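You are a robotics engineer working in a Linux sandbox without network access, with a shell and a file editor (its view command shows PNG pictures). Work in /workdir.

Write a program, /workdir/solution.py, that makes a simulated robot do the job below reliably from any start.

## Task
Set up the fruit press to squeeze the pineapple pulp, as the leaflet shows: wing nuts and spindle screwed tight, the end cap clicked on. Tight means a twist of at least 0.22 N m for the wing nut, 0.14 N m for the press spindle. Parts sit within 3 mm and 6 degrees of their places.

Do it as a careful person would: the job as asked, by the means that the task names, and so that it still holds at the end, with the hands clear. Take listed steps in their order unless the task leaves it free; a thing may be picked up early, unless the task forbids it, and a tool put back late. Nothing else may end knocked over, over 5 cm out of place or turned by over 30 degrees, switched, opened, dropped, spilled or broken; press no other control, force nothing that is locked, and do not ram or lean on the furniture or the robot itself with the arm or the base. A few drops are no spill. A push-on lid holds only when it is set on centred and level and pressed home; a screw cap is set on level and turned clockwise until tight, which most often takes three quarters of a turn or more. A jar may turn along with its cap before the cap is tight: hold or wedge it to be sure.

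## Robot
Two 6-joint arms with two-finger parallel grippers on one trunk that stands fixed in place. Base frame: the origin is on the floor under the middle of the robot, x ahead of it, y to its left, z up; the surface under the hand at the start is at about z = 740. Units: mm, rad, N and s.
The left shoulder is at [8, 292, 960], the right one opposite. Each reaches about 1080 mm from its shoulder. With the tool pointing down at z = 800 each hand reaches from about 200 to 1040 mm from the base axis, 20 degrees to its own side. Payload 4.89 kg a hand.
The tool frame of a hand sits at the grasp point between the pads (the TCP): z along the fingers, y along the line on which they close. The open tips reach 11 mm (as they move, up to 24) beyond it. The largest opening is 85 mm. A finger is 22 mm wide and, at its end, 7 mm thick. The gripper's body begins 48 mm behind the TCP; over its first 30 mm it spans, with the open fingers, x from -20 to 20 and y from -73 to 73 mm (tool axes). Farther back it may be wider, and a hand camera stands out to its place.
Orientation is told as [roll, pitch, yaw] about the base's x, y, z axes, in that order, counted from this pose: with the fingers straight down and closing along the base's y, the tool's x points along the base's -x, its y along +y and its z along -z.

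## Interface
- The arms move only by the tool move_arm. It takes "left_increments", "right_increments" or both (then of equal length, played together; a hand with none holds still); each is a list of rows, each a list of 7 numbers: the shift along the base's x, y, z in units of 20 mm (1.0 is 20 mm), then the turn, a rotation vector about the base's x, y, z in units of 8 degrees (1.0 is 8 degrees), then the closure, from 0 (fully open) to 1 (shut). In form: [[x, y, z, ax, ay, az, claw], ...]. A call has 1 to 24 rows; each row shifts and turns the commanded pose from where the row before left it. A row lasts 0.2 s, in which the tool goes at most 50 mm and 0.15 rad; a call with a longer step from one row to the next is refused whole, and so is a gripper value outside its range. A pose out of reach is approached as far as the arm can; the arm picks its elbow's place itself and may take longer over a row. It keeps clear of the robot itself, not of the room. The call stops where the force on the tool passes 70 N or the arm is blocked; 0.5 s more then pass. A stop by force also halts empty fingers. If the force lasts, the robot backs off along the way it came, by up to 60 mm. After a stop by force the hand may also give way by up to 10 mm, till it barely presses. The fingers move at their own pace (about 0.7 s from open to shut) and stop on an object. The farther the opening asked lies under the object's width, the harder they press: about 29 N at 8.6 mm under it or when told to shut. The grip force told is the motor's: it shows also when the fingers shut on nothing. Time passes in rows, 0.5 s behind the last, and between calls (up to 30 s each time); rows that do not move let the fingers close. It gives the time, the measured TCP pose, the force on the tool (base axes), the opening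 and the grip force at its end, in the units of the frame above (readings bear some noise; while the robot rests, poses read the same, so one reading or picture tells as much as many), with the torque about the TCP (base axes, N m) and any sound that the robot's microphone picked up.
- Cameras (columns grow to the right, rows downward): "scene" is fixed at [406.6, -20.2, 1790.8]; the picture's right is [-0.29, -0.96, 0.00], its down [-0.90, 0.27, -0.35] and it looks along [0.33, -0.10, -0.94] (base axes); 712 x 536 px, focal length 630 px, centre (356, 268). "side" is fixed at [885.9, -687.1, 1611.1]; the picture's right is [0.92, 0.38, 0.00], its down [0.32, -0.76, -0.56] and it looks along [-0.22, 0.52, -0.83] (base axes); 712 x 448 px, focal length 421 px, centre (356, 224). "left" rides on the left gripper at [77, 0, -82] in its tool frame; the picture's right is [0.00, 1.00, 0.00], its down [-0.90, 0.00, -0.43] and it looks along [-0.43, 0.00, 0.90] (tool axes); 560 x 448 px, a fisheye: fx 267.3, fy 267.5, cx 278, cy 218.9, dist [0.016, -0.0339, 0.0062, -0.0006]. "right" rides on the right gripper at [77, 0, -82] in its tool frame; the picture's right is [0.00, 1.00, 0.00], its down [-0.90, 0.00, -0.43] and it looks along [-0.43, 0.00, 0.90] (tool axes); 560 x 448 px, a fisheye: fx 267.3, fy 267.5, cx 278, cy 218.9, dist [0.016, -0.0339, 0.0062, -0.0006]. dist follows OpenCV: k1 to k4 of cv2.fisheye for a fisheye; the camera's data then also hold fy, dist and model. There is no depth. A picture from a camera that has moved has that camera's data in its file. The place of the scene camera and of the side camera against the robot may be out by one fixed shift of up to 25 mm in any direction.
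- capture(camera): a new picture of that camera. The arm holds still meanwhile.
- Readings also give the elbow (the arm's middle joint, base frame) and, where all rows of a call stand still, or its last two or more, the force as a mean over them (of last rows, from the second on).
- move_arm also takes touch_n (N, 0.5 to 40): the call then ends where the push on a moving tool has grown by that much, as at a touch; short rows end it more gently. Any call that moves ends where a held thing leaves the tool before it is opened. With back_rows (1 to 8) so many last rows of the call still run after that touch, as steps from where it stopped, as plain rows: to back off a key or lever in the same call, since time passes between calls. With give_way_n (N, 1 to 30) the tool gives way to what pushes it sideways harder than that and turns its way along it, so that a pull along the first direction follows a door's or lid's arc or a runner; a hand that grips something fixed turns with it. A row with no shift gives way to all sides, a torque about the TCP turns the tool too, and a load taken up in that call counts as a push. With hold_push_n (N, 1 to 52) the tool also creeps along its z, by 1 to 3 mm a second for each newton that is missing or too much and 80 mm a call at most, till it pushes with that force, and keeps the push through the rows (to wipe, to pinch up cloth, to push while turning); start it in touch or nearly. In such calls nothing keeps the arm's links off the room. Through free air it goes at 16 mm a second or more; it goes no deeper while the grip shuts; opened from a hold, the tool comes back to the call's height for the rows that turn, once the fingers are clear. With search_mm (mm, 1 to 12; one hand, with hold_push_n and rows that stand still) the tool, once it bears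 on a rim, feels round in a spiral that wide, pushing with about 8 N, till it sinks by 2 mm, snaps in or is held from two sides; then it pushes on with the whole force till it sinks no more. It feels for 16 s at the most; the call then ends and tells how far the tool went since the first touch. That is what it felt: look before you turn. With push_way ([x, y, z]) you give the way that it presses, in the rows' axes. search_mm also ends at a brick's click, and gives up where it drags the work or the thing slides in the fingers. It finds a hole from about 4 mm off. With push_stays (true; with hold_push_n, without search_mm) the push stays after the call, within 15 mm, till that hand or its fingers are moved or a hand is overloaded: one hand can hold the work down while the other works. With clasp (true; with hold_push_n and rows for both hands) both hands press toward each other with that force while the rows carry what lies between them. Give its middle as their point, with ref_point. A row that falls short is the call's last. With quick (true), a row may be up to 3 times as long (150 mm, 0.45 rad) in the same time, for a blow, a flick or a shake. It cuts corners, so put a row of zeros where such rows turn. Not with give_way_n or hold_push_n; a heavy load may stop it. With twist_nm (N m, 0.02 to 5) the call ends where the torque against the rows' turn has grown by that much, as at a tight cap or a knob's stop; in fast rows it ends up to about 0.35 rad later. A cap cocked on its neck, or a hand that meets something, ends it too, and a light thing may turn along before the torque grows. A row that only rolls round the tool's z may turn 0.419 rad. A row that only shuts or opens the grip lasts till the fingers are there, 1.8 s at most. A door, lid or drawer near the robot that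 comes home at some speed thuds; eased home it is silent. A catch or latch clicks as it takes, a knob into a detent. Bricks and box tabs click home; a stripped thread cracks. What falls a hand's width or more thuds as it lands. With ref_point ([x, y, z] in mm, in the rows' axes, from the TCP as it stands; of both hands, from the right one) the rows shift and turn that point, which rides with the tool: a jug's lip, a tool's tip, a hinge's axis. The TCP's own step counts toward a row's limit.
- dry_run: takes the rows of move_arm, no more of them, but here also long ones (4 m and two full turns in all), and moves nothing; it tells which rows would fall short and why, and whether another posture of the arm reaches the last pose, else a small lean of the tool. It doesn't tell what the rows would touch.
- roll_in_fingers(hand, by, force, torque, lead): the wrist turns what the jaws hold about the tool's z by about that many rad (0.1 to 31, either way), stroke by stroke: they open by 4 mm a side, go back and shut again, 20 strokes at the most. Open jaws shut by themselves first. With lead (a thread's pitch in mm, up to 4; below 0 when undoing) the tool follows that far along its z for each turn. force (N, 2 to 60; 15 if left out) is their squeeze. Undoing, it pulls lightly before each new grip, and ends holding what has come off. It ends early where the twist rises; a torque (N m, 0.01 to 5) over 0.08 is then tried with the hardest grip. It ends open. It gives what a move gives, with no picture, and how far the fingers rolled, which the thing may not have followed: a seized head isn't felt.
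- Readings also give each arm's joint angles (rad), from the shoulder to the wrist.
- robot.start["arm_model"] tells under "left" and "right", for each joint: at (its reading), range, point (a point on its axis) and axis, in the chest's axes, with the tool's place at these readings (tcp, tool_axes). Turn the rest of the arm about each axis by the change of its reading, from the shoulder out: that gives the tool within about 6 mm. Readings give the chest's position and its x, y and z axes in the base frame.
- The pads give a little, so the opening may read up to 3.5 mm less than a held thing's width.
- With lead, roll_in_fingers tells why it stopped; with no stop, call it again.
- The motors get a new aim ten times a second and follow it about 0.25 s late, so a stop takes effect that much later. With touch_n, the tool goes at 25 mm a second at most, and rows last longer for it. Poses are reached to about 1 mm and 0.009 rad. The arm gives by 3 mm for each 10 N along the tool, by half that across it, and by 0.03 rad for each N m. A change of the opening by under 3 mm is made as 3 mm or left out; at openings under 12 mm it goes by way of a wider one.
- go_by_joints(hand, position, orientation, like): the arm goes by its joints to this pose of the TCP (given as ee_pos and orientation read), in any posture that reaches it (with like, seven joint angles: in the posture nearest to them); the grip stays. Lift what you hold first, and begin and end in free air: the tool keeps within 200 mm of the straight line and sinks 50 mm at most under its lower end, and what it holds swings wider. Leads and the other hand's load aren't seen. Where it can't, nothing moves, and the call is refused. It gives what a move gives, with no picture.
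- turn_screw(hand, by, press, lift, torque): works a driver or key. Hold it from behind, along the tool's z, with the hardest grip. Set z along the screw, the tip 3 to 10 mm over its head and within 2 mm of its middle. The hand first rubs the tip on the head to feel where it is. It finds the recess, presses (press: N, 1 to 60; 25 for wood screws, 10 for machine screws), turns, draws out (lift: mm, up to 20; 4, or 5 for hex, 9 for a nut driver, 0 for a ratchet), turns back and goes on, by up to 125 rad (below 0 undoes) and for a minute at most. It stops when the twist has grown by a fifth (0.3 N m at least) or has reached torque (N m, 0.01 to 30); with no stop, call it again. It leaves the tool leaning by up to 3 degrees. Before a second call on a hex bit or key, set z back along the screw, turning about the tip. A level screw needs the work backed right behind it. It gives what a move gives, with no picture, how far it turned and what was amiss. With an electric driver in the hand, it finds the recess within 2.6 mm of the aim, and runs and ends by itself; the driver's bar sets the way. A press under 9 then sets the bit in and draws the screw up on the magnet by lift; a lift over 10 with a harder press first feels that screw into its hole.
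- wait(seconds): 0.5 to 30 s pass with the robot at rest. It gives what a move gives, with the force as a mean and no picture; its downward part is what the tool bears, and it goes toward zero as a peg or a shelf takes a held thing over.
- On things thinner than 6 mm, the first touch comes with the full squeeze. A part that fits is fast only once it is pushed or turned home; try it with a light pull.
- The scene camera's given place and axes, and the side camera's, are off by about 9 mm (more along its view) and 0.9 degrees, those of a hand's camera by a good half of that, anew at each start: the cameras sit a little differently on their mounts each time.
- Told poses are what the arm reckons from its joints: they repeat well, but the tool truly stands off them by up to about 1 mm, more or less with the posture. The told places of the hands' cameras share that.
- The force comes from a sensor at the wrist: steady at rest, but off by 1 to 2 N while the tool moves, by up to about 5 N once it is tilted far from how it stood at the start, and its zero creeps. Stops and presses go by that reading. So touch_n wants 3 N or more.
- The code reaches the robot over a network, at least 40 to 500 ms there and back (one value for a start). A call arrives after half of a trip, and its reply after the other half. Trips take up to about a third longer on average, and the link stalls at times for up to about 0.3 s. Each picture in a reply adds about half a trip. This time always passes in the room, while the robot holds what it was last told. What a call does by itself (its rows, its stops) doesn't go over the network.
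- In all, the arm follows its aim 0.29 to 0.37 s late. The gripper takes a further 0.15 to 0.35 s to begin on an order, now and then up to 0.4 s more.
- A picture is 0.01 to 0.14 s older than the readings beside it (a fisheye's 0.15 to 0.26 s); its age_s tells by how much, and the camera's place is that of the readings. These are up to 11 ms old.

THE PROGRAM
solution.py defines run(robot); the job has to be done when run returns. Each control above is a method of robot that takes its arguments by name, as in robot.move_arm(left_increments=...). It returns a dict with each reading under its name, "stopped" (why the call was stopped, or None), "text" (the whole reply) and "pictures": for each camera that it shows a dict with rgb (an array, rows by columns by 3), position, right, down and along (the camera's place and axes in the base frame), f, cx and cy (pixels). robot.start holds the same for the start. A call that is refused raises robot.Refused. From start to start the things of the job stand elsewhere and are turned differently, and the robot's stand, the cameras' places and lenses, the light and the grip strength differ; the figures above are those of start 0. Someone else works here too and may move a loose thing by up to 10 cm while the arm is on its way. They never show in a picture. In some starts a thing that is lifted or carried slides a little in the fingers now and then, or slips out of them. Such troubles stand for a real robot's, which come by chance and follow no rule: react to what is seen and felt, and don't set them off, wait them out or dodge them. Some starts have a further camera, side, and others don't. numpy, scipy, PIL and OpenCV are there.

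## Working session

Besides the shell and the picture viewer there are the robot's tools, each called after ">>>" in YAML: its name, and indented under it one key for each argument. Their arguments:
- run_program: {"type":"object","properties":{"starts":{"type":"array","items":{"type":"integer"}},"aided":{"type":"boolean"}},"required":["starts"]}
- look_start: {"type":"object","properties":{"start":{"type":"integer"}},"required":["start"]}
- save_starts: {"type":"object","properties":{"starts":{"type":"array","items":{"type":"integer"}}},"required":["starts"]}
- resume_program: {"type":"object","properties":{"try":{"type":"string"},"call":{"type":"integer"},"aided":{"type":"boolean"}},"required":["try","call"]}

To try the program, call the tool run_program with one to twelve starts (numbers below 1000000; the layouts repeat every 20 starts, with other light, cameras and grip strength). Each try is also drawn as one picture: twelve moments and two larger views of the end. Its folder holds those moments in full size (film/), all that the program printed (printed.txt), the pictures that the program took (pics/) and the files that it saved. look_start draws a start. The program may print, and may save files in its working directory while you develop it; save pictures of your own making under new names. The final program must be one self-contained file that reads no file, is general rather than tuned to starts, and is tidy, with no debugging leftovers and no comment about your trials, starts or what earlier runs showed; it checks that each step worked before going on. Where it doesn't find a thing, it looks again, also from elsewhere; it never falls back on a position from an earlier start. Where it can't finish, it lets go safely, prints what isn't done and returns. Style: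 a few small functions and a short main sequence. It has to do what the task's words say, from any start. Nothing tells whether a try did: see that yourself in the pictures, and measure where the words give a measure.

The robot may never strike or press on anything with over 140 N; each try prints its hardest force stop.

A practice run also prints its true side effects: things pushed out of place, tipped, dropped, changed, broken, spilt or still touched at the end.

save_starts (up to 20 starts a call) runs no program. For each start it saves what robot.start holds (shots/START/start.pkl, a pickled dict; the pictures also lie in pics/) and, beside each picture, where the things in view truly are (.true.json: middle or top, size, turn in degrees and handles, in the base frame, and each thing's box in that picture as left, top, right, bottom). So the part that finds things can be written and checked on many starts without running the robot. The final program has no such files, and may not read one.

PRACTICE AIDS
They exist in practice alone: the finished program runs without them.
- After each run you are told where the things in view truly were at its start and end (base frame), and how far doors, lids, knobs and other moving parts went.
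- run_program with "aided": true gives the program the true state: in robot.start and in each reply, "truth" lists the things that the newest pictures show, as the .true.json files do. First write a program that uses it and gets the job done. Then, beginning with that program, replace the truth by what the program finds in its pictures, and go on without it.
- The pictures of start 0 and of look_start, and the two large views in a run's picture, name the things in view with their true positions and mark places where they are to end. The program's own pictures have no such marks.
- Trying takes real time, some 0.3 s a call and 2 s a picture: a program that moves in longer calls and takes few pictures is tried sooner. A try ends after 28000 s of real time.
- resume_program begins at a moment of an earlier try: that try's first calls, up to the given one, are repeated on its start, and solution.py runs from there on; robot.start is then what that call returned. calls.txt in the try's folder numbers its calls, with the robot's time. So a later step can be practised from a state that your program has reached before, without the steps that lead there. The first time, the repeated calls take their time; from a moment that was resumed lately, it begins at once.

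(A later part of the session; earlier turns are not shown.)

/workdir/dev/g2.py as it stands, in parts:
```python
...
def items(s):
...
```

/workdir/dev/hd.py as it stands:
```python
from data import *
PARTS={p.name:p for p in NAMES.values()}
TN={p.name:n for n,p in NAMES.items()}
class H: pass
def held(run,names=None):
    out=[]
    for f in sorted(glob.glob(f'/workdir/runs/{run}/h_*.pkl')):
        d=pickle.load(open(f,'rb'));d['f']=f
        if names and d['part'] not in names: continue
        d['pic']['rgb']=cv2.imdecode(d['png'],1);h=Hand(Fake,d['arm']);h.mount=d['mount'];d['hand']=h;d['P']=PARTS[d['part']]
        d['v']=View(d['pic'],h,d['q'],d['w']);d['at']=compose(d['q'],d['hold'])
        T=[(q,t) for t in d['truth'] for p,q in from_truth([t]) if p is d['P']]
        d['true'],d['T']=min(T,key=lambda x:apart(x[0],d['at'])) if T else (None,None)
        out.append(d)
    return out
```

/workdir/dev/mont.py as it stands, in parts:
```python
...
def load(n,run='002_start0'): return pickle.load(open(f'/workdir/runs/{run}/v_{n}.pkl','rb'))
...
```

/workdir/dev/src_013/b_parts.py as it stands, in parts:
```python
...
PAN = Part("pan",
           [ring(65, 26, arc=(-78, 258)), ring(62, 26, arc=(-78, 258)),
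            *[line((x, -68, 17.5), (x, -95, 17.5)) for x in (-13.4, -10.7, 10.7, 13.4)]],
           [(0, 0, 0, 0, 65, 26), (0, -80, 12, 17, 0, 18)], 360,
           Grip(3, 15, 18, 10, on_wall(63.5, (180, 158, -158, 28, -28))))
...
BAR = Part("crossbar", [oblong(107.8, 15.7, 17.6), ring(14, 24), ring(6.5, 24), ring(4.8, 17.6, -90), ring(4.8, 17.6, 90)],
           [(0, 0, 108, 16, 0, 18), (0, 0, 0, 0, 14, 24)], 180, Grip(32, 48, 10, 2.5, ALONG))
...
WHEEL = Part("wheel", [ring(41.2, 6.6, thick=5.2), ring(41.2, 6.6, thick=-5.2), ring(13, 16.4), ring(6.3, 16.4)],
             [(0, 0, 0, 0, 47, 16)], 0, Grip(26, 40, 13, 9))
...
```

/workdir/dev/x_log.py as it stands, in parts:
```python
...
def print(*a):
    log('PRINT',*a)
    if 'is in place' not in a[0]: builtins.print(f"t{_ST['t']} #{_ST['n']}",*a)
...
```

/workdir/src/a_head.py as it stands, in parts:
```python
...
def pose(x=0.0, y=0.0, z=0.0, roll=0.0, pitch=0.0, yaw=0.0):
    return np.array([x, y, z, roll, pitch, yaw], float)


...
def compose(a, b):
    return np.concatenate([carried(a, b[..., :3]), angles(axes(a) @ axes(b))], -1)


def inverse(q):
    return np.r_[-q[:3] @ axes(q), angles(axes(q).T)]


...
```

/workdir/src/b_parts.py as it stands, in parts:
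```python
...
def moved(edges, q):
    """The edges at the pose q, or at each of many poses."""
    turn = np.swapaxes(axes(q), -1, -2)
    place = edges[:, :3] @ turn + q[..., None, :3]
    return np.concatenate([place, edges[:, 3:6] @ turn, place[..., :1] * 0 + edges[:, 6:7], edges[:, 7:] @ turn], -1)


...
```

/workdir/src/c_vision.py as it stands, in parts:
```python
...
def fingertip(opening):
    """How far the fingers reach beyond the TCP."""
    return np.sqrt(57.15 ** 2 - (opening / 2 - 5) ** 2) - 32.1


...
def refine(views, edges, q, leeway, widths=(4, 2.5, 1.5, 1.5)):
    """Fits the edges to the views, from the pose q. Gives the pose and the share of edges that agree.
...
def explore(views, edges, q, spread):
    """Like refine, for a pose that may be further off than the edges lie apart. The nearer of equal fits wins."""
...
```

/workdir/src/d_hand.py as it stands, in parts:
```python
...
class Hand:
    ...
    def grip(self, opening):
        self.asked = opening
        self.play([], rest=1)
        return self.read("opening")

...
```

```bash
cd /workdir/dev && cat > ih.py <<'E'
from hd import *
import sys,time,collections
from multiprocessing import Pool
def spread(part): return (9,0,9,4,5,7) if part is PAN else (9,0,9,0,6*(part in (BAR,WHEEL)),0)
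def job(run):
    rng=np.random.default_rng(1);out=[];blind=None
    for d in held(run):
        P=d['P'];v=d['v'];pads=pose(z=8-fingertip(P.grip.width))
        grasp=d['q'][2]<850 and d['at'][2]<765
        if grasp or blind is None or P is not PAN: blind=d['hold'].copy()
        edges=moved(P.edges,compose(inverse(pads),blind));c=compose(v.q,pads)
        q,sh=explore([v],edges,c,spread(P));x=compose(inverse(c),q)
        q0,sh0=refine([v],edges,c,np.array(spread(P))/18,(2,1.5))
        pert=pose(*rng.choice([-4,-3,3,4],3)*(1,0,1)*rng.permutation([1,rng.random()])[[0,0,1]])
        q1,sh1=refine([v],edges,compose(q,pert),np.array(spread(P))/18,(2,1.5))
        out.append((P.name,d['f'][14:],x,sh,compose(inverse(c),q0),sh0,sh1,np.linalg.norm(q1[:3]-q[:3])))
    return out
if __name__=='__main__':
    t=time.time();runs=[r.split('/')[-1] for r in sorted(glob.glob('/workdir/runs/01[45]_start*'))]
    R=sum(Pool(2).map(job,runs),[]);pickle.dump(R,open('/tmp/ih.pkl','wb'));print(len(R),time.time()-t)
E
export OMP_NUM_THREADS=1 OPENBLAS_NUM_THREADS=1; timeout 560 python3 ih.py; cat > ihs.py <<'E'
import pickle,numpy as np,collections
np.set_printoptions(precision=1,suppress=True,linewidth=200)
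R=pickle.load(open('/tmp/ih.pkl','rb'));D=collections.defaultdict(list)
for r in R: D[r[0]].append(r)
for k,v in D.items():
    d=np.array([r[2] for r in v if abs(r[2][:3]).max()<2.5]);sh=np.array([r[3] for r in v]);m=np.array([r[3]-r[6] for r in v if r[7]>1.5])
    print(f'{k:9s} n{len(v)} share {np.median(sh):.2f} min {sh.min():.2f} mean',d.mean(0)[[0,2,4]],'sd',d.std(0)[[0,2,4]],f'| gain at a real slide: n{len(m)} pct',np.percentile(m,[0,5,50]).round(2).tolist())
for r in R:
    if np.linalg.norm(r[2][:3])>1.8 and 'start14/h_0[678]' not in r[1]: print(r[0],r[1],r[2][[0,2,4,5]],f'{r[3]:.2f} stay {r[5]:.2f}',r[4][[0,2]])
E
python3 ihs.py
```

```text
557 95.03269529342651
glass     n52 share 0.79 min 0.57 mean [ 0.2 -0.2  0. ] sd [0.3 0.5 0. ] | gain at a real slide: n50 pct [0.15, 0.18, 0.42]
pan       n60 share 0.76 min 0.59 mean [ 0.2 -0.7 -0.2] sd [0.5 0.6 0.3] | gain at a real slide: n46 pct [0.2, 0.25, 0.41]
pulp      n44 share 0.75 min 0.41 mean [-0.1 -0.2  0. ] sd [0.4 0.6 0. ] | gain at a real slide: n44 pct [0.19, 0.2, 0.5]
sleeve    n40 share 0.77 min 0.53 mean [-0.2 -0.2  0. ] sd [0.3 0.3 0. ] | gain at a real slide: n38 pct [0.11, 0.18, 0.36]
piston    n40 share 0.70 min 0.40 mean [ 0.2 -0.1  0. ] sd [0.2 0.5 0. ] | gain at a real slide: n33 pct [0.06, 0.26, 0.41]
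crossbar  n40 share 0.84 min 0.58 mean [-0.2  0.3 -0.1] sd [0.3 0.6 0.4] | gain at a real slide: n34 pct [-0.03, 0.0, 0.42]
washer    n80 share 0.93 min 0.65 mean [-0.9  1.1  0. ] sd [0.5 0.8 0. ] | gain at a real slide: n54 pct [0.21, 0.37, 0.65]
wing nut  n81 share 0.69 min 0.35 mean [-0.2  0.2  0. ] sd [0.6 0.9 0. ] | gain at a real slide: n57 pct [0.03, 0.05, 0.35]
spindle   n40 share 0.65 min 0.32 mean [ 0.  -0.3  0. ] sd [0.5 0.7 0. ] | gain at a real slide: n38 pct [0.02, 0.07, 0.33]
wheel     n40 share 0.74 min 0.55 mean [-0.1  0.4  1.6] sd [0.4 0.5 0.6] | gain at a real slide: n25 pct [0.07, 0.11, 0.35]
cap       n40 share 0.88 min 0.58 mean [-0.6  0.9  0. ] sd [0.4 0.7 0. ] | gain at a real slide: n29 pct [0.06, 0.31, 0.63]
glass 014_start10/h_040.pkl [ 0.1  8.4  0.  -0. ] 0.64 stay 0.16 [-1.3  0.9]
glass 014_start10/h_042.pkl [0.4 8.1 0.  0. ] 0.70 stay 0.19 [-1.6  1.4]
glass 014_start10/h_044.pkl [0.1 8.4 0.  0. ] 0.73 stay 0.17 [-1.   0.3]
crossbar 014_start10/h_141.pkl [ 0.  -3.1 -0.6 -0. ] 0.78 stay 0.40 [-0.4 -1.7]
crossbar 014_start10/h_143.pkl [ 0.2 -3.3 -0.2 -0. ] 0.74 stay 0.50 [ 0.4 -1.2]
crossbar 014_start10/h_145.pkl [ 0.1 -3.  -1.   0. ] 0.71 stay 0.43 [-0.3 -0.9]
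washer 014_start10/h_159.pkl [-1.9  2.4  0.   0. ] 0.80 stay 0.78 [-1.6  1.9]
washer 014_start10/h_164.pkl [-1.5  1.4  0.  -0. ] 0.89 stay 0.89 [-0.9  0.6]
washer 014_start10/h_166.pkl [-1.2  1.3  0.   0. ] 0.89 stay 0.91 [-0.7  0.5]
washer 014_start10/h_179.pkl [-1.8  2.5  0.  -0. ] 0.89 stay 0.85 [-1.8  2.5]
wing nut 014_start10/h_206.pkl [ 0.6 -2.2 -0.   0. ] 0.67 stay 0.66 [ 0.1 -1.3]
wing nut 014_start10/h_289.pkl [-1.6  1.5  0.  -0. ] 0.64 stay 0.62 [-1.   0.7]
spindle 014_start10/h_377.pkl [ 2.3 -7.7  0.   0. ] 0.53 stay 0.23 [0.2 0.1]
spindle 014_start10/h_379.pkl [-0.3 -2.4  0.   0. ] 0.67 stay 0.21 [1.  0.1]
spindle 014_start10/h_381.pkl [ 2.4 -9.3  0.   0. ] 0.47 stay 0.24 [-0.3  1. ]
cap 014_start10/h_461.pkl [-1.   1.6  0.   0. ] 0.74 stay 0.80 [-0.3  0.6]
cap 014_start10/h_463.pkl [-1.6  2.7  0.   0. ] 0.71 stay 0.69 [-1.   1.8]
pan 014_start11/h_058.pkl [-0.7 -1.7  0.3  0.9] 0.74 stay 0.73 [-0.2 -1.6]
washer 014_start11/h_186.pkl [-0.7  1.7  0.   0. ] 0.67 stay 0.65 [-0.3  1.1]
wing nut 014_start11/h_226.pkl [ 1.2 -1.7  0.   0. ] 0.52 stay 0.53 [ 0.3 -0.2]
wing nut 014_start11/h_234.pkl [-1.3  1.4  0.  -0. ] 0.46 stay 0.46 [-0.  -0.1]
wing nut 014_start11/h_323.pkl [ 0.7 -1.6  0.   0. ] 0.55 stay 0.56 [ 0.5 -1.2]
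washer 014_start12/h_159.pkl [-1.4  1.7  0.  -0. ] 0.96 stay 0.89 [-1.4  1.6]
washer 014_start12/h_179.pkl [-1.9  1.8  0.   0. ] 0.78 stay 0.74 [-1.7  1.5]
washer 014_start12/h_182.pkl [-1.5  1.1  0.  -0. ] 0.98 stay 0.98 [-1.4  0.9]
washer 014_start12/h_186.pkl [-1.4  1.4  0.   0. ] 0.96 stay 0.96 [-1.3  1.2]
washer 014_start13/h_191.pkl [-1.4  1.2  0.  -0. ] 0.98 stay 0.96 [-1.3  1. ]
cap 014_start13/h_492.pkl [-0.9  1.6  0.   0. ] 1.00 stay 1.00 [-0.8  1.4]
pan 014_start14/h_060.pkl [ 3.4 -1.6 -1.1  4.5] 0.76 stay 0.29 [-0.1  0.2]
pan 014_start14/h_062.pkl [ 3.3 -2.  -0.9  4.7] 0.71 stay 0.29 [-0.1  0.2]
pan 014_start14/h_064.pkl [ 3.6 -2.  -1.   4.8] 0.70 stay 0.30 [ 0.1 -0.1]
pan 014_start14/h_070.pkl [ 4.3 -0.  -0.   5.5] 0.72 stay 0.30 [ 0.  -0.3]
pan 014_start14/h_072.pkl [4.2 0.3 0.  5.5] 0.75 stay 0.31 [0.  0.1]
pan 014_start14/h_074.pkl [ 4.3 -0.3 -0.   5.5] 0.66 stay 0.26 [ 0.2 -1.1]
pan 014_start14/h_080.pkl [4.7 0.5 0.8 5.5] 0.72 stay 0.32 [-0.3 -0.4]
pan 014_start14/h_082.pkl [4.7 0.4 0.9 5.6] 0.71 stay 0.34 [-0.2  0.5]
pan 014_start14/h_084.pkl [4.5 0.4 0.9 5.4] 0.67 stay 0.43 [-0.3 -0.3]
washer 014_start16/h_182.pkl [-1.5  1.9  0.  -0. ] 0.96 stay 0.98 [-1.4  1.7]
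wheel 014_start16/h_588.pkl [-1.   1.6  1.1  0. ] 0.67 stay 0.64 [-0.9  1.4]
washer 014_start2/h_159.pkl [-1.6  2.2  0.   0. ] 0.96 stay 0.96 [-1.5  2.1]
washer 014_start2/h_182.pkl [-0.9  1.6  0.  -0. ] 1.00 stay 1.00 [-0.8  1.4]
washer 014_start2/h_184.pkl [-1.   1.7  0.  -0. ] 0.93 stay 0.93 [-0.9  1.6]
pulp 014_start4/h_091.pkl [3.7 0.6 0.  0. ] 0.80 stay 0.05 [ 0.4 -1.3]
pulp 014_start4/h_093.pkl [3.7 0.5 0.  0. ] 0.74 stay 0.09 [-0.9  1.9]
pulp 014_start4/h_095.pkl [ 3.1  2.9  0.  -0. ] 0.41 stay 0.22 [ 1.4 -2.1]
washer 014_start6/h_179.pkl [-1.6  2.9  0.   0. ] 0.83 stay 0.80 [-0.9  2. ]
washer 014_start6/h_199.pkl [-1.   1.6  0.  -0. ] 0.72 stay 0.70 [-0.4  0.8]
washer 014_start6/h_202.pkl [-1.8  2.5  0.   0. ] 0.98 stay 0.93 [-1.6  2.2]
washer 014_start6/h_204.pkl [-1.9  3.1  0.  -0. ] 0.80 stay 0.80 [-1.8  3. ]
washer 014_start6/h_206.pkl [-1.5  2.5  0.  -0. ] 0.87 stay 0.96 [-1.3  2.2]
wing nut 014_start6/h_309.pkl [ 2.  -3.1  0.  -0. ] 0.38 stay 0.35 [ 0.  -0.2]
cap 014_start6/h_487.pkl [-0.8  2.3  0.   0. ] 0.78 stay 0.83 [-0.2  1.5]
pan 014_start7/h_060.pkl [ 0.4 -2.  -0.2  0. ] 0.80 stay 0.45 [-0.  -2.5]
washer 014_start7/h_159.pkl [-1.1  1.6  0.  -0. ] 0.93 stay 0.91 [-1.   1.4]
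washer 014_start7/h_179.pkl [-1.7  2.4  0.   0. ] 0.89 stay 0.85 [-1.6  2.3]
washer 014_start7/h_182.pkl [-1.2  2.1  0.  -0. ] 0.96 stay 0.93 [-1.   1.8]
washer 014_start7/h_184.pkl [-1.   1.8  0.   0. ] 0.91 stay 0.91 [-0.8  1.4]
washer 014_start7/h_186.pkl [-0.9  1.9  0.  -0. ] 0.91 stay 0.91 [-0.8  1.6]
wing nut 014_start7/h_290.pkl [-1.2  1.8  0.  -0. ] 0.69 stay 0.71 [-0.2  0.5]
glass 014_start9/h_044.pkl [0.7 4.6 0.  0. ] 0.57 stay 0.24 [-0.7  1.4]
washer 015_start0/h_177.pkl [-1.1  1.8  0.  -0. ] 0.93 stay 0.93 [-1.1  1.8]
washer 015_start0/h_200.pkl [-1.4  2.1  0.  -0. ] 0.96 stay 0.96 [-1.3  2.1]
wing nut 015_start0/h_244.pkl [-0.9  2.   0.  -0. ] 0.80 stay 0.80 [-0.7  1.7]
cap 015_start0/h_310.pkl [-1.6  1.8  0.   0. ] 0.91 stay 0.91 [-1.5  1.6]
piston 015_start1/h_145.pkl [-1.1  3.4  0.   0. ] 0.40 stay 0.30 [ 0.1 -0.3]
washer 015_start1/h_190.pkl [-1.7  2.6  0.   0. ] 0.91 stay 0.91 [-1.6  2.4]
washer 015_start1/h_212.pkl [-1.8  3.   0.   0. ] 0.87 stay 0.87 [-1.7  2.8]
cap 015_start1/h_319.pkl [-1.2  2.   0.   0. ] 0.89 stay 0.89 [-1.1  1.8]
washer 015_start10/h_176.pkl [-1.9  2.9  0.  -0. ] 0.93 stay 0.93 [-1.8  2.8]
washer 015_start10/h_197.pkl [-1.9  2.5  0.   0. ] 0.87 stay 0.89 [-1.7  2.3]
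wing nut 015_start10/h_243.pkl [-2.2  2.8  0.  -0. ] 0.57 stay 0.53 [-0.4  0.3]
cap 015_start10/h_309.pkl [-1.1  1.7  0.  -0. ] 0.83 stay 0.75 [-0.3  0.6]
washer 015_start13/h_172.pkl [-1.   2.6  0.  -0. ] 0.98 stay 0.96 [-0.9  2.3]
washer 015_start13/h_195.pkl [-0.9  2.3  0.  -0. ] 0.96 stay 0.96 [-0.8  2.2]
cap 015_start13/h_306.pkl [-1.4  2.5  0.   0. ] 0.89 stay 0.89 [-1.3  2.3]
washer 015_start17/h_191.pkl [-1.2  2.1  0.  -0. ] 0.98 stay 0.98 [-1.1  2.1]
washer 015_start3/h_172.pkl [-1.5  2.7  0.  -0. ] 0.93 stay 0.89 [-1.3  2.4]
washer 015_start3/h_195.pkl [-1.5  2.6  0.  -0. ] 0.91 stay 0.91 [-1.4  2.4]
washer 015_start5/h_184.pkl [-1.2  2.1  0.  -0. ] 0.93 stay 0.93 [-1.1  2. ]
washer 015_start5/h_207.pkl [-1.2  1.8  0.  -0. ] 0.96 stay 0.96 [-1.2  1.8]
washer 015_start7/h_192.pkl [-1.3  1.4  0.   0. ] 0.87 stay 0.85 [-1.   0.9]
```

```bash
cd /workdir && cat build.sh && wc -l src/*.py && cat src/a_head.py src/b_parts.py
```

```text
#!/bin/sh
cd /workdir; cat src/[a-z]_*.py "$@" > solution.py
   70 src/a_head.py
  153 src/b_parts.py
  222 src/c_vision.py
  121 src/d_hand.py
   85 src/e_plan.py
  123 src/f_bench.py
  205 src/g_steps.py
  979 total
"""Sets up the fruit press in the order of its leaflet.

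A pose is [x, y, z, roll, pitch, yaw] in mm and degrees, in the base frame. A part's own frame
stands at the middle of its foot. A hand's own frame stands at the TCP, with z up the wrist, y along
the closing line and x pointing away from the hand camera.
"""
from dataclasses import dataclass, field

import cv2
import numpy as np
from scipy.optimize import least_squares
from scipy.spatial.transform import Rotation

TABLE = 740.0
DOWN = [0, 0, -1]
CAMERA = (-77, 0, 82)           # in the hand's frame


class Trouble(Exception):
    """A step did not work out."""


class Lost(Trouble):
    """A hand has missed or lost its part."""

    def __init__(self, hand, why):
        super().__init__(why)
        self.hand = hand


# ---------------------------------------------------------------- poses

def pose(x=0.0, y=0.0, z=0.0, roll=0.0, pitch=0.0, yaw=0.0):
    return np.array([x, y, z, roll, pitch, yaw], float)


def axes(q):
    return Rotation.from_euler("xyz", q[..., 3:], degrees=True).as_matrix()


def angles(matrix):
    return Rotation.from_matrix(matrix).as_euler("xyz", degrees=True)


def carried(q, points):
    """Points given in the frame q, in the base frame."""
    return np.asarray(points, float) @ axes(q).T + q[:3]


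def compose(a, b):
    return np.concatenate([carried(a, b[..., :3]), angles(axes(a) @ axes(b))], -1)


def inverse(q):
    return np.r_[-q[:3] @ axes(q), angles(axes(q).T)]


def wrap(angle, period=360.0):
    return (angle + period / 2) % period - period / 2


def leans(q):
    return abs(q[3:5]).max() > 5


def apart(a, b):
    """Level distance between two poses."""
    return np.hypot(*(a[:2] - b[:2]))


# ---------------------------------------------------------------- the parts

NEAR, FAR = 1, -1


def ring(radius, z, x=0.0, y=0.0, thick=0.0, half=0, arc=(0, 360)):
    """Edge samples: place, direction, radius of the rounding, and the side from which alone it is seen."""
    count = int(np.clip(radius * 3, 16, 90) * (arc[1] - arc[0]) / 360)
    a = np.radians(arc[0] + (np.arange(count) + 0.5) / count * (arc[1] - arc[0]))
    cos, sin, one = np.cos(a), np.sin(a), np.ones(count)
    return np.c_[x + radius * cos, y + radius * sin, z * one, -sin, cos, 0 * one, thick * one, half * cos, half * sin, 0 * one]


def line(a, b, thick=0.0):
    a, way = np.array(a, float), np.subtract(b, a)
    count = int(np.clip(np.linalg.norm(way) / 2, 5, 40))
    share = (np.arange(count)[:, None] + 0.5) / count
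    return np.c_[a + way * share, np.tile([*way / np.linalg.norm(way), thick, 0, 0, 0], (count, 1))]


def rod(radius, low, high, x=0.0, y=0.0):
    return np.vstack([line((x, y, low), (x, y, high), side * radius) for side in (-1, 1)])


def path(z, *corners):
    return np.vstack([line((*a, z), (*b, z)) for a, b in zip(corners, corners[1:])])


def oblong(a, b, z):
    return path(z, (-a, -b), (a, -b), (a, b), (-a, b), (-a, -b))


def moved(edges, q):
    """The edges at the pose q, or at each of many poses."""
    turn = np.swapaxes(axes(q), -1, -2)
    place = edges[:, :3] @ turn + q[..., None, :3]
    return np.concatenate([place, edges[:, 3:6] @ turn, place[..., :1] * 0 + edges[:, 6:7], edges[:, 7:] @ turn], -1)


@dataclass
class Grip:
    """Where the fingers take a part, in its own frame."""
    width: float                # of the part between the pads
    gap: float                  # opening on the way to it
    height: float               # at which the pads' middle line meets it
    floor: float                # lowest that a fingertip may go
    spots: tuple = tuple((0, 0, yaw) for yaw in range(0, 360, 15))
    squeeze: float = 12.0       # opening asked, under the width


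@dataclass(eq=False)
class Part:
    name: str
    outline: list               # edges that are seen from above
    blocks: list                # x, y, half length, half width, corner radius, top
    period: float = 0           # turn after which it looks the same; 0 if it is round
    grip: Grip = None
    holds: list = field(default_factory=list)       # parts that lie ready on it, with their poses

    @property
    def edges(self):
        return np.vstack(self.outline + [moved(part.edges, q) for part, q in self.holds])


def on_wall(radius, turns):
    return tuple((radius * np.sin(np.radians(t)), -radius * np.cos(np.radians(t)), t + flip)
                 for t in turns for flip in (0, 180))


ALONG = ((0, 0, 0), (0, 0, 180))
ACROSS = tuple((0, 0, yaw) for yaw in (90, -90, 80, -80, 100, -100))
FRAME = Part("frame",
             [oblong(109.3, 69.2, 69), path(3, (-36.3, -90), (-36.3, -137.3), (36.3, -137.3), (36.3, -90)), ring(27, 9, y=-104),
              *[edge for x in (-90, 90) for edge in (rod(7.2, 80, 195, x), rod(4, 206, 232, x), ring(3, 236, x),
                                                     ring(7.5, 200, x), ring(11.2, 70.3, x))],
              *[ring(3.2, 76, x, y) for x in (-49.5, 49.5) for y in (-49.5, 49.5)]],
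             [(0, 0, 111, 70, 0, 69), (90, 0, 0, 0, 8, 240), (-90, 0, 0, 0, 8, 240)], 360)
GLASS = Part("glass", [ring(27, 50), ring(24, 50), ring(20.5, 5.3), ring(23.2, 0, half=NEAR)],
             [(0, 0, 0, 0, 27, 50)], 0, Grip(54, 78, 42, 24))
PAN = Part("pan",
           [*[ring(radius, z, half=half, arc=(-78, 258))
              for radius, z, half in ((65, 26, 0), (62, 26, 0), (64.8, 0.4, NEAR), (62, 4, FAR))],
            *[line((x, -68, 17.5), (x, -95, 17.5)) for x in (-13.4, -10.7, 10.7, 13.4)], line((-9, -97, 4), (9, -97, 4)),
            *[moved(oblong(5, 1.8, 12), compose(pose(yaw=yaw), pose(y=46.2))) for yaw in range(0, 360, 60)]],
           [(0, 0, 0, 0, 65, 26), (0, -80, 12, 17, 0, 18)], 360,
           Grip(3, 15, 18, 10, on_wall(63.5, (180, 158, -158, 28, -28))))
PULP = Part("pulp", [ring(23.7, 30.4, thick=4, half=FAR), ring(24.1, 7.4, thick=4, half=NEAR)],
            [(0, 0, 0, 0, 29, 36)], 0, Grip(58, 76, 20, 9, squeeze=4))
SLEEVE = Part("sleeve", [ring(40, 70), ring(36.9, 70), rod(40.3, 5, 65), ring(40, 0.3, half=NEAR)],
              [(0, 0, 0, 0, 40, 70)], 0, Grip(80, 85, 59, 46))
PISTON = Part("piston", [ring(35.3, 7.5), ring(12.5, 45.3), rod(13, 12, 42), ring(35.3, 0.3, half=NEAR), ring(12.6, 8.2, half=NEAR)],
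              [(0, 0, 0, 0, 36, 8), (0, 0, 0, 0, 13, 46)], 0, Grip(26, 44, 37, 26))
BAR = Part("crossbar", [oblong(107.8, 15.7, 17.6), ring(14, 24), ring(6.5, 24), ring(4.8, 17.6, -90), ring(4.8, 17.6, 90)],
           [(0, 0, 108, 16, 0, 18), (0, 0, 0, 0, 14, 24)], 180, Grip(32, 48, 10, 2.5, ALONG))
WASHER = Part("washer", [ring(12, 4.2), ring(4.3, 4.2), ring(12.1, 0, half=NEAR)],
              [(0, 0, 0, 0, 12, 4)], 0, Grip(24, 38, 2, -1.5, ACROSS))
NUT = Part("wing nut",
           [ring(9.1, 11), ring(4.1, 11), ring(9, 0.2, half=NEAR),
            *[line((x * 11, y, 17), (x * 19, y, 17)) for x in (-1, 1) for y in (-2, 2)]],
           [(0, 0, 17, 0, 4, 21), (0, 0, 0, 0, 9, 11)], 180, Grip(18, 34, 7, 2.5, ALONG))
SPINDLE = Part("spindle", [ring(14.7, 84.2), rod(15, 66, 84), rod(5.9, 88, 100), rod(3.9, 103, 110), ring(3, 112),
                           ring(14.5, 66, half=NEAR), ring(5.5, 101.5, half=NEAR)],
               [(0, 0, 0, 0, 6, 112), (0, 0, 0, 0, 15, 85)], 0, Grip(30, 48, 76, 66))
WHEEL = Part("wheel", [ring(41.2, 6.6, thick=5.2), ring(41.2, 6.6, thick=-5.2), ring(13, 16.4), ring(6.3, 16.4)],
             [(0, 0, 0, 0, 47, 16)], 0, Grip(26, 40, 13, 9))
CAP = Part("cap", [ring(6, 19), rod(10.3, 1, 12), ring(10.3, 14.7, half=FAR), ring(10.3, 0, half=NEAR)],
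           [(0, 0, 0, 0, 11, 19)], 0, Grip(21, 36, 11, 4))

SAUCER = Part("saucer", [ring(55, 15)], [(0, 0, 0, 0, 55, 16)], 0, holds=[(PULP, pose(z=5))])
BLOCK = Part("block", [oblong(30, 30, 45)], [(0, 0, 30, 30, 0, 45)], 90, holds=[(SPINDLE, pose(z=5))])
BOARD = Part("board", [oblong(125, 35, 8)], [(0, 0, 125, 35, 0, 8)], 360,
             holds=[(WASHER, pose(-100, 0, 16)), (WASHER, pose(-50, 0, 16)), (NUT, pose(5, 0, 8, yaw=90)),
                    (NUT, pose(55, 0, 8, yaw=90)), (CAP, pose(102, 0, 8))])


def obstacles(things):
    """Upright blocks (x, y, cos, sin, half length, half width, radius, foot, top) of (part, pose) pairs."""
    return np.array([(*carried(q, (x, y, 0))[:2], *axes(q)[:2, 0], a, b, r, q[2], q[2] + top)
                     for part, q in things for x, y, a, b, r, top in part.blocks]).reshape(-1, 9)


def outside(blocks, x, y):
    """Level distance of the places x, y from each block; below 0 within its outline."""
    bx, by, cos, sin, a, b, r = blocks.T[:7]
    along, across = abs((x - bx) * cos + (y - by) * sin) - a, abs((y - by) * cos - (x - bx) * sin) - b
    return np.hypot(np.maximum(along, 0), np.maximum(across, 0)) + np.minimum(np.maximum(along, across), 0) - r


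@dataclass
class Step:
    part: Part
    support: Part
    seat: np.ndarray            # the part's pose in the support's frame
    lead: float                 # how far the part slides down before it sits
    short: float = 3.0          # if it stops this far over its seat or less, it has not caught on a rim
    thread: float = 0.0         # the last stretch of the lead, which it is screwed down
    pitch: float = 0.0
    torque: float = 0.0


STEPS = [Step(GLASS, FRAME, pose(0, -104, 6), 4, short=2),
         Step(PAN, FRAME, pose(z=70), 8),
         Step(PULP, PAN, pose(z=4), 8, short=7),
         Step(SLEEVE, PAN, pose(z=4), 38),
         Step(PISTON, SLEEVE, pose(z=36), 34, short=7),
         Step(BAR, FRAME, pose(z=200), 36),
         *[Step(WASHER, FRAME, pose(x, 0, 218), 18, short=6) for x in (-90, 90)],
         *[Step(NUT, FRAME, pose(x, 0, 222), 14, thread=9, pitch=1.25, torque=0.36) for x in (-90, 90)],
         Step(SPINDLE, BAR, pose(z=-42), 66, thread=10, pitch=1.75, torque=0.25),
         Step(WHEEL, SPINDLE, pose(z=84.5), 28),
         Step(CAP, SPINDLE, pose(z=101), 11)]
```

```bash
cd /workdir && cat src/c_vision.py src/d_hand.py
```

```text
# ---------------------------------------------------------------- seeing

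def fingertip(opening):
    """How far the fingers reach beyond the TCP."""
    return np.sqrt(57.15 ** 2 - (opening / 2 - 5) ** 2) - 32.1


def corners(xs, ys, zs):
    return np.array([(x, y, z) for x in xs for y in ys for z in zs], float)


class View:
    """A picture from a hand camera, with what the fingers hide masked out."""

    def __init__(self, picture, hand, q, opening):
        self.picture, self.hand, self.q = picture, hand, q
        self.blocks = obstacles([])
        self.rgb = picture["rgb"].astype(np.float32)
        self.told = Rotation.from_matrix(np.array([picture[way] for way in ("right", "down", "along")]).T).as_matrix()
        rows, columns = np.indices(self.rgb.shape[:2])
        self.free = (np.hypot(columns - picture["cx"], rows - picture["cy"]) < 272).astype(np.uint8)
        self.free[:3] = self.free[362:] = 0
        y, z = opening / 2, -fingertip(opening)
        for side in (-1, 1):
            self.hide(carried(q, corners((-12, 12), (side * (y - 1), side * (y + 14)), (z - 1, z + 40))))
            self.hide(carried(q, np.vstack([corners((-19, 19), (side * (y - 1), side * (y + 34)), (z + 38,)),
                                            corners((-21, 21), (side * 5, side * 76), (70,))])))

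    def hide(self, points):
        cv2.fillConvexPoly(self.free, cv2.convexHull(np.round(self.project(points)).astype(np.int32)), 0)

    @property
    def eye(self):
        return carried(self.q, CAMERA) + self.told @ self.hand.mount[:3]

    def project(self, points):
        v = (points - self.eye) @ (self.told @ axes(self.hand.mount))
        off_axis = np.hypot(v[..., 0], v[..., 1]) + 1e-9
        angle = np.arctan2(off_axis, v[..., 2])
        bent = angle * np.polyval([*self.picture["dist"][::-1], 1], np.minimum(angle, 1.4) ** 2)
        focal = self.picture["f"], self.picture["fy"]
        return v[..., :2] * (bent / off_axis)[..., None] * focal + (self.picture["cx"], self.picture["cy"])

    def outline(self, edges):
        """Where the edges lie in space, with round things' outlines as this camera sees them."""
        aside = np.cross(edges[..., 3:6], self.eye - edges[..., :3])
        return edges[..., :3] + aside * edges[..., 6:7] / (np.linalg.norm(aside, axis=-1, keepdims=True) + 1e-9)

    def meet(self, edges):
        """For each edge sample: its point, its pixel, its direction in the picture, and whether it faces the camera."""
        points = self.outline(edges)
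        pixels = self.project(points)
        along = self.project(points + 0.1 * edges[..., 3:6]) - pixels
        along /= np.linalg.norm(along, axis=-1, keepdims=True) + 1e-9
        return points, pixels, along, (edges[..., 7:] * (self.eye - points)).sum(-1) >= 0

    def covered(self, points):
        """Which of the points have a block in front of them. Wide round blocks are open at the top."""
        (x, y, z), (radius, foot, top) = points.T[:, :, None], self.blocks.T[6:]
        way = np.clip((np.linspace(foot, top, 8)[:, None] - z) / (self.eye[2] - z), 0, 1)
        crossed = outside(self.blocks, x + way * (self.eye[0] - x), y + way * (self.eye[1] - y)) < 1
        gap = outside(self.blocks, x, y)
        behind = np.where((gap > 2.5) | (z < foot - 1), crossed.any(0), (gap < -2.5) & (radius > 30) & ~crossed[-1])
        return (behind & (z < top - 1)).any(1)

    def sample(self, image, pixels):
        return cv2.remap(image, pixels.astype(np.float32), None, cv2.INTER_LINEAR)


def directions(image):
    """Each pixel's edge direction as a complex number of twice its angle, of size 1 at a clear edge."""
    image = cv2.GaussianBlur(image, (0, 0), 0.7)
    doubled = -(((cv2.Sobel(image, -1, 1, 0) + 1j * cv2.Sobel(image, -1, 0, 1)) / 8) ** 2).sum(2)
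    return doubled / (abs(doubled) + 40)


def rate(views, edges, poses):
    """How well the edges lie on the pictures' edges, for each of many poses."""
    edges = edges[::len(edges) // 100 + 1]
    fields = [np.dstack([field.real, field.imag]) for field in (directions(view.rgb) for view in views)]
    scores = []
    for batch in np.array_split(poses, len(poses) // 2000 + 1):
        placed, total, count = moved(edges, batch), 0, 0
        for view, field in zip(views, fields):
            _, pixels, along, facing = view.meet(placed)
            seen = view.sample(view.free, pixels) * facing
            (x, y), (real, imag) = along.T, view.sample(field, pixels).T
            total, count = total + (seen * (real * (x * x - y * y) + imag * 2 * x * y).T).sum(1), count + seen.sum(1)
        scores.append(total / np.maximum(count, 0.4 * len(edges) * len(views)))
    return np.concatenate(scores)


def grain(views, xs, ys, z):
    """Edge directions on a level plane, as a mean over the views."""
    plane = np.dstack([*np.meshgrid(xs, ys), np.full((len(ys), len(xs)), z)])
    total, weights = 0, 0.3
    for view in views:
        pixels = view.project(plane)
        steep = (view.eye[2] - z) / np.linalg.norm(plane - view.eye, axis=2)
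        weight = cv2.erode(view.sample(view.free, pixels), np.ones((3, 3))) * np.clip(4 * steep - 2, 0, 1)
        total, weights = total + weight * directions(view.sample(view.rgb, pixels)), weights + weight
    return total / weights


def search(views, part, near, spread, cell, yaws, count=1):
    """The best places for the part's level edges within spread of the pose near, best first."""
    edges = part.edges[part.edges[:, 5] == 0]
    edges = np.c_[edges[:, :3] + edges[:, 6:7] * np.cross(edges[:, 3:6], (0, 0, 1)), edges[:, 3:]]
    size = np.linalg.norm(edges[:, :2], axis=1).max()
    xs, ys = (near[i] + cell * (np.arange(n) - n // 2)
              for i, n in enumerate(cv2.getOptimalDFTSize(int(2 * (s + size) / cell) + 4) for s in spread))
    fields = {z: np.fft.fft2(grain(views, xs, ys, near[2] + z)) for z in set(edges[:, 2])}
    best, best_yaw = np.full((len(ys), len(xs)), -1.0), np.zeros((len(ys), len(xs)))
    for yaw in yaws:
        turned, spectrum = moved(edges, pose(yaw=yaw)), 0
        for z, field in fields.items():
            x, y, _, dx, dy = turned[edges[:, 2] == z, :5].T
            stencil = np.zeros(field.shape, np.complex64)
            np.add.at(stencil, (np.round(y / cell).astype(int), np.round(x / cell).astype(int)), (dx + 1j * dy) ** 2)
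            spectrum = spectrum + field * np.fft.fft2(stencil).conj()
        score = np.fft.ifft2(spectrum).real / len(edges)
        best_yaw[score > best] = yaw
        best = np.maximum(best, score)
    x, y = np.meshgrid(xs, ys)
    best[(abs(x - near[0]) > spread[0]) | (abs(y - near[1]) > spread[1])] = -1
    found = []
    for _ in range(count):
        at = np.unravel_index(best.argmax(), best.shape)
        found.append((best[at], pose(x[at], y[at], near[2], yaw=best_yaw[at])))
        best[np.hypot(x - x[at], y - y[at]) < max(size / 2, 10)] = -1
    return found


def trace(view, edges, width):
    """For each edge sample, the picture's edge within width pixels: place, normal, seen at all, found."""
    points, pixels, along, facing = view.meet(edges)
    normal = np.c_[along[:, 1], -along[:, 0]]
    steps = np.arange(-width - 0.75, width + 0.76, 0.25)
    across = pixels[:, None] + normal[:, None] * steps[:, None]
    before, middle, after = (view.sample(view.rgb, across + k * along[:, None]) for k in (-1, 0, 1))
    profile = (before + middle + after) / 3
    slope = np.linalg.norm(profile[:, 4:] - profile[:, :-4], axis=2)
    lengthwise = np.linalg.norm(after - before, axis=2)[:, 3:-3] / 2
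    left, here, right, steps = slope[:, :-2], slope[:, 1:-1], slope[:, 2:], steps[3:-3]
    peak = (here > left) & (here >= right) & (here > 5) & (here > 1.5 * lengthwise)
    merit = peak * np.sqrt(np.minimum(here, 50)) * np.exp(-0.5 * (steps / width) ** 2)
    at = np.arange(len(edges)), merit.argmax(1)
    shift = steps[at[1]] + 0.125 * (left[at] - right[at]) / np.minimum(left[at] - 2 * here[at] + right[at], -1e-6) * peak[at]
    seen = (view.sample(view.free, across).min(1) > 0) & facing & ~view.covered(points)
    return pixels + normal * shift[:, None], normal, seen, seen & peak[at]


def misfits(views, edges, traces):
    return np.concatenate([((view.project(view.outline(edges)) - pixels) * normal).sum(1)[found]
                           for view, (pixels, normal, _, found) in zip(views, traces)])


def refine(views, edges, q, leeway, widths=(4, 2.5, 1.5, 1.5)):
    """Fits the edges to the views, from the pose q. Gives the pose and the share of edges that agree.

    The leeway tells how far q may be off, along and about its own axes.
    """
    spans = np.diag(leeway)[np.flatnonzero(leeway)]
    x = np.zeros(len(spans))

    def placed(x):
        return moved(edges, compose(q, x @ spans))

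    for width in widths:
        traces = [trace(view, placed(x), width) for view in views]
        fit = least_squares(lambda x: np.r_[misfits(views, placed(x), traces), 0.3 * x], x,
                            loss="cauchy", f_scale=width / 4, max_nfev=12)
        x = fit.x
    seen = sum(t[2].sum() for t in traces)
    return compose(q, x @ spans), (abs(fit.fun[:-len(x)]) < 0.8).sum() / max(seen, 0.3 * len(edges))


def explore(views, edges, q, spread):
    """Like refine, for a pose that may be further off than the edges lie apart. The nearer of equal fits wins."""
    random, spread = np.random.default_rng(0), np.array(spread)
    tried = random.normal(0, 0.5, (4000, 6))
    for size in (0.15, 0.06, 0):
        best = tried[np.argsort(-rate(views, edges, compose(q, tried * spread)))[:24]]
        tried = np.repeat(best, 50, 0) + random.normal(0, size, (1200, 6))
    fits = [refine(views, edges, compose(q, x * spread), spread / 3, (2.5, 1.5, 1.5)) for x in (np.zeros(6), *best[::8])]
    return max(fits, key=lambda fit: fit[1] - 0.015 * np.linalg.norm(fit[0][:3] - q[:3]))


def locate(views, part, near, spread, turn=180, least=0.6, avoid=()):
    """The pose of an upright part within spread mm and turn degrees of near, or None."""
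    size = np.linalg.norm(part.edges[:, :2], axis=1).max()
    spread = np.broadcast_to(spread, 2)
    cell = float(np.clip(max(size / 80, spread.max() / 100), 1, 2))
    turn = min(turn, part.period / 2)
    yaws = near[5] + np.linspace(-turn, turn, 2 * int(np.radians(turn) * size / cell / 2 + 0.9) + 1)
    places = search(views, part, near, spread, cell, yaws, 1 if spread.max() < 20 else 4)
    fits = [(score, *refine(views, part.edges, q, (3, 3, 0, 0, 0, 3 * (part.period > 0)))) for score, q in places
            if all(apart(q, other) > 20 for other in avoid)]
    _, q, share = max(fits, key=lambda fit: fit[0] + fit[2], default=(0, None, 0))
    return q if share >= least else None


def calibrate(hand, views, frame):
    """Finds how the hand's camera sits on its mount from views of the frame. Gives the frame's pose."""
    edges, leeway = FRAME.edges, np.array([8, 8, 8, 1, 1, 1])
    guesses = [search([view], FRAME, frame, (20, 20), 2.5, frame[5] + np.arange(-3, 4, 1.5))[0][1] for view in views]
    guesses = [refine([view], edges, q, (5, 5, 5, 0, 0, 2))[0] for view, q in zip(views, guesses)]
    traces = [trace(view, moved(edges, q), 2) for view, q in zip(views, guesses)]

    def residuals(x):
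        hand.mount = x[:6] * leeway
        return np.r_[misfits(views, moved(edges, frame + pose(x[6], x[7], yaw=x[8])), traces), 0.3 * x[:6]]

    x = np.r_[hand.mount / leeway, 0, 0, 0]
    for width in (4, 2.5, 2, 1.5, 1.5):
        x = least_squares(residuals, x, loss="cauchy", f_scale=width / 4, max_nfev=15).x
        residuals(x)
        found = frame + pose(x[6], x[7], yaw=x[8])
        traces = [trace(view, moved(edges, found), min(width, 2.5)) for view in views]
    return found


# ---------------------------------------------------------------- arms

class Hand:
    def __init__(self, robot, name):
        self.robot, self.name = robot, name
        self.side = 1 if name == "left" else -1
        self.shoulder = np.array([60.0, 420.0 * self.side, 960.0])
        self.reply = robot.start
        self.asked = 85.0
        self.heard = ""                 # sounds since it last took hold of something
        self.mount = pose()             # how the camera sits off its told place
        self.load = self.hold = None    # the thing in the fingers, and its pose in the hand's frame

    def read(self, what):
        return np.array(self.reply[f"{self.name}_{what}"], float)

    @property
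    def pose(self):
        return self.unwound(np.r_[self.read("ee_pos"), np.degrees(self.read("orientation"))])

    def heading(self, point):
        """Direction of the arm's plane when its wrist is over the point."""
        x, y = point[:2] - self.shoulder[:2]
        return np.degrees(np.arctan2(y, x) + self.side * np.arcsin(134 / max(np.hypot(x, y), 135)))

    def unwound(self, q):
        """The same pose, with the yaw inside the range of the last joint."""
        return np.r_[q[:5], self.heading(q) + wrap(q[5] - self.heading(q))]

    def joints(self, q):
        """Middle of the wrist and the forearm's end, for a hand at q."""
        up = axes(q)[:, 2]
        wrist = q[:3] + 242 * up
        turn = np.radians(self.heading(wrist))
        across = np.array([-np.sin(turn), np.cos(turn), 0])
        out = np.cross(across, up)
        return wrist, wrist - 100 * out / np.linalg.norm(out) + 134 * self.side * across

    def slack(self, q):
        """Reach that is left over at q."""
        return 816 - np.linalg.norm(self.joints(q)[1] - self.shoulder)

    def raised(self, q, z):
        """q at the height z, drawn towards the shoulder as far as the reach demands."""
        q = np.r_[q[:2], z, q[3:]]
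        inward = (self.shoulder[:2] - q[:2]) / apart(self.shoulder, q)
        for _ in range(3):
            q[:2] += inward * max(0, 8 - self.slack(q))
        return q

    def play(self, poses, rest=0, **options):
        """Runs the rows that lead along the poses. Tells why it stopped, if it did."""
        claw = float(np.clip(1 - self.asked / 85, 0, 1))
        rows = []
        for a, b in zip(poses, poses[1:]):
            turn = Rotation.from_matrix(axes(b) @ axes(a).T).as_rotvec(degrees=True)
            rows.append([*((b - a)[:3] / 20).tolist(), *(turn / 8).tolist(), claw])
        rows += [[0.0] * 6 + [claw]] * rest
        for i in range(0, len(rows), 24):
            self.reply = self.robot.move_arm(**{f"{self.name}_increments": rows[i:i + 24]}, **options)
            self.heard += " ".join(line for line in self.reply["text"].splitlines() if "heard" in line)
            if self.load and "left the tool" in (self.reply["stopped"] or ""):
                self.lose_load()
            if self.reply["stopped"]:
                break
        return self.reply["stopped"]

    def move(self, *goals, step=40.0, turn=8.0, rest=1, **options):
        """Goes through the goals on straight lines, by at most step mm and turn degrees a row."""
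        poses = [self.pose]
        for goal in goals:
            way = goal - poses[-1]
            rows = int(np.ceil(max(np.linalg.norm(way[:3]) / step, np.linalg.norm(way[3:]) / turn, 1)))
            poses += list(np.linspace(poses[-1], goal, rows + 1)[1:])
        return self.play(poses, rest, **options)

    def go(self, *goals, **options):
        """A move through free air, which has to arrive."""
        stopped = self.move(*goals, **options)
        miss = self.pose - goals[-1]
        if stopped or np.linalg.norm(miss[:3]) > 4 or np.abs(wrap(miss[3:])).max() > 3:
            raise Trouble(f"the {self.name} hand did not arrive ({stopped or 'out of reach'})")

    def grip(self, opening):
        self.asked = opening
        self.play([], rest=1)
        return self.read("opening")

    def look(self):
        picture = self.robot.capture(camera=self.name)["pictures"][self.name]
        return View(picture, self, self.pose, self.read("opening"))

    def take(self, thing, hold):
        self.load, self.hold, self.heard = thing, hold, ""

    def lose_load(self):
        name, self.load = self.load.part.name, None
        raise Lost(self, f"the {name} has slipped out of the fingers")

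    def check_load(self):
        if abs(self.read("opening") - self.load.part.grip.width) > min(3.5, self.load.part.grip.width - 1.2):
            self.lose_load()

    def release(self, opening):
        self.load.q, self.load = compose(self.pose, self.hold), None
        self.grip(opening)

    def back_off(self, rise):
        self.move(self.raised(self.pose, self.pose[2] + rise / 2), self.raised(self.pose, self.pose[2] + rise), step=15, rest=2)

    def way_up(self, q, height):
        levels = np.linspace(q[2], max(height, q[2]), 5)
        return [q] + [self.raised(q, z) for z in levels[1:] if z > q[2] + 1]

    def travel(self, goal, height):
        """To the goal, by way of the height unless it lies nearly straight above or below."""
        way = self.way_up(self.pose, height)[1:] + self.way_up(goal, height)[::-1]
        near = apart(self.pose, goal) < 15 and abs(self.pose[3:] - goal[3:]).max() < 10
        self.go(*([goal] if near else way), rest=2)
```

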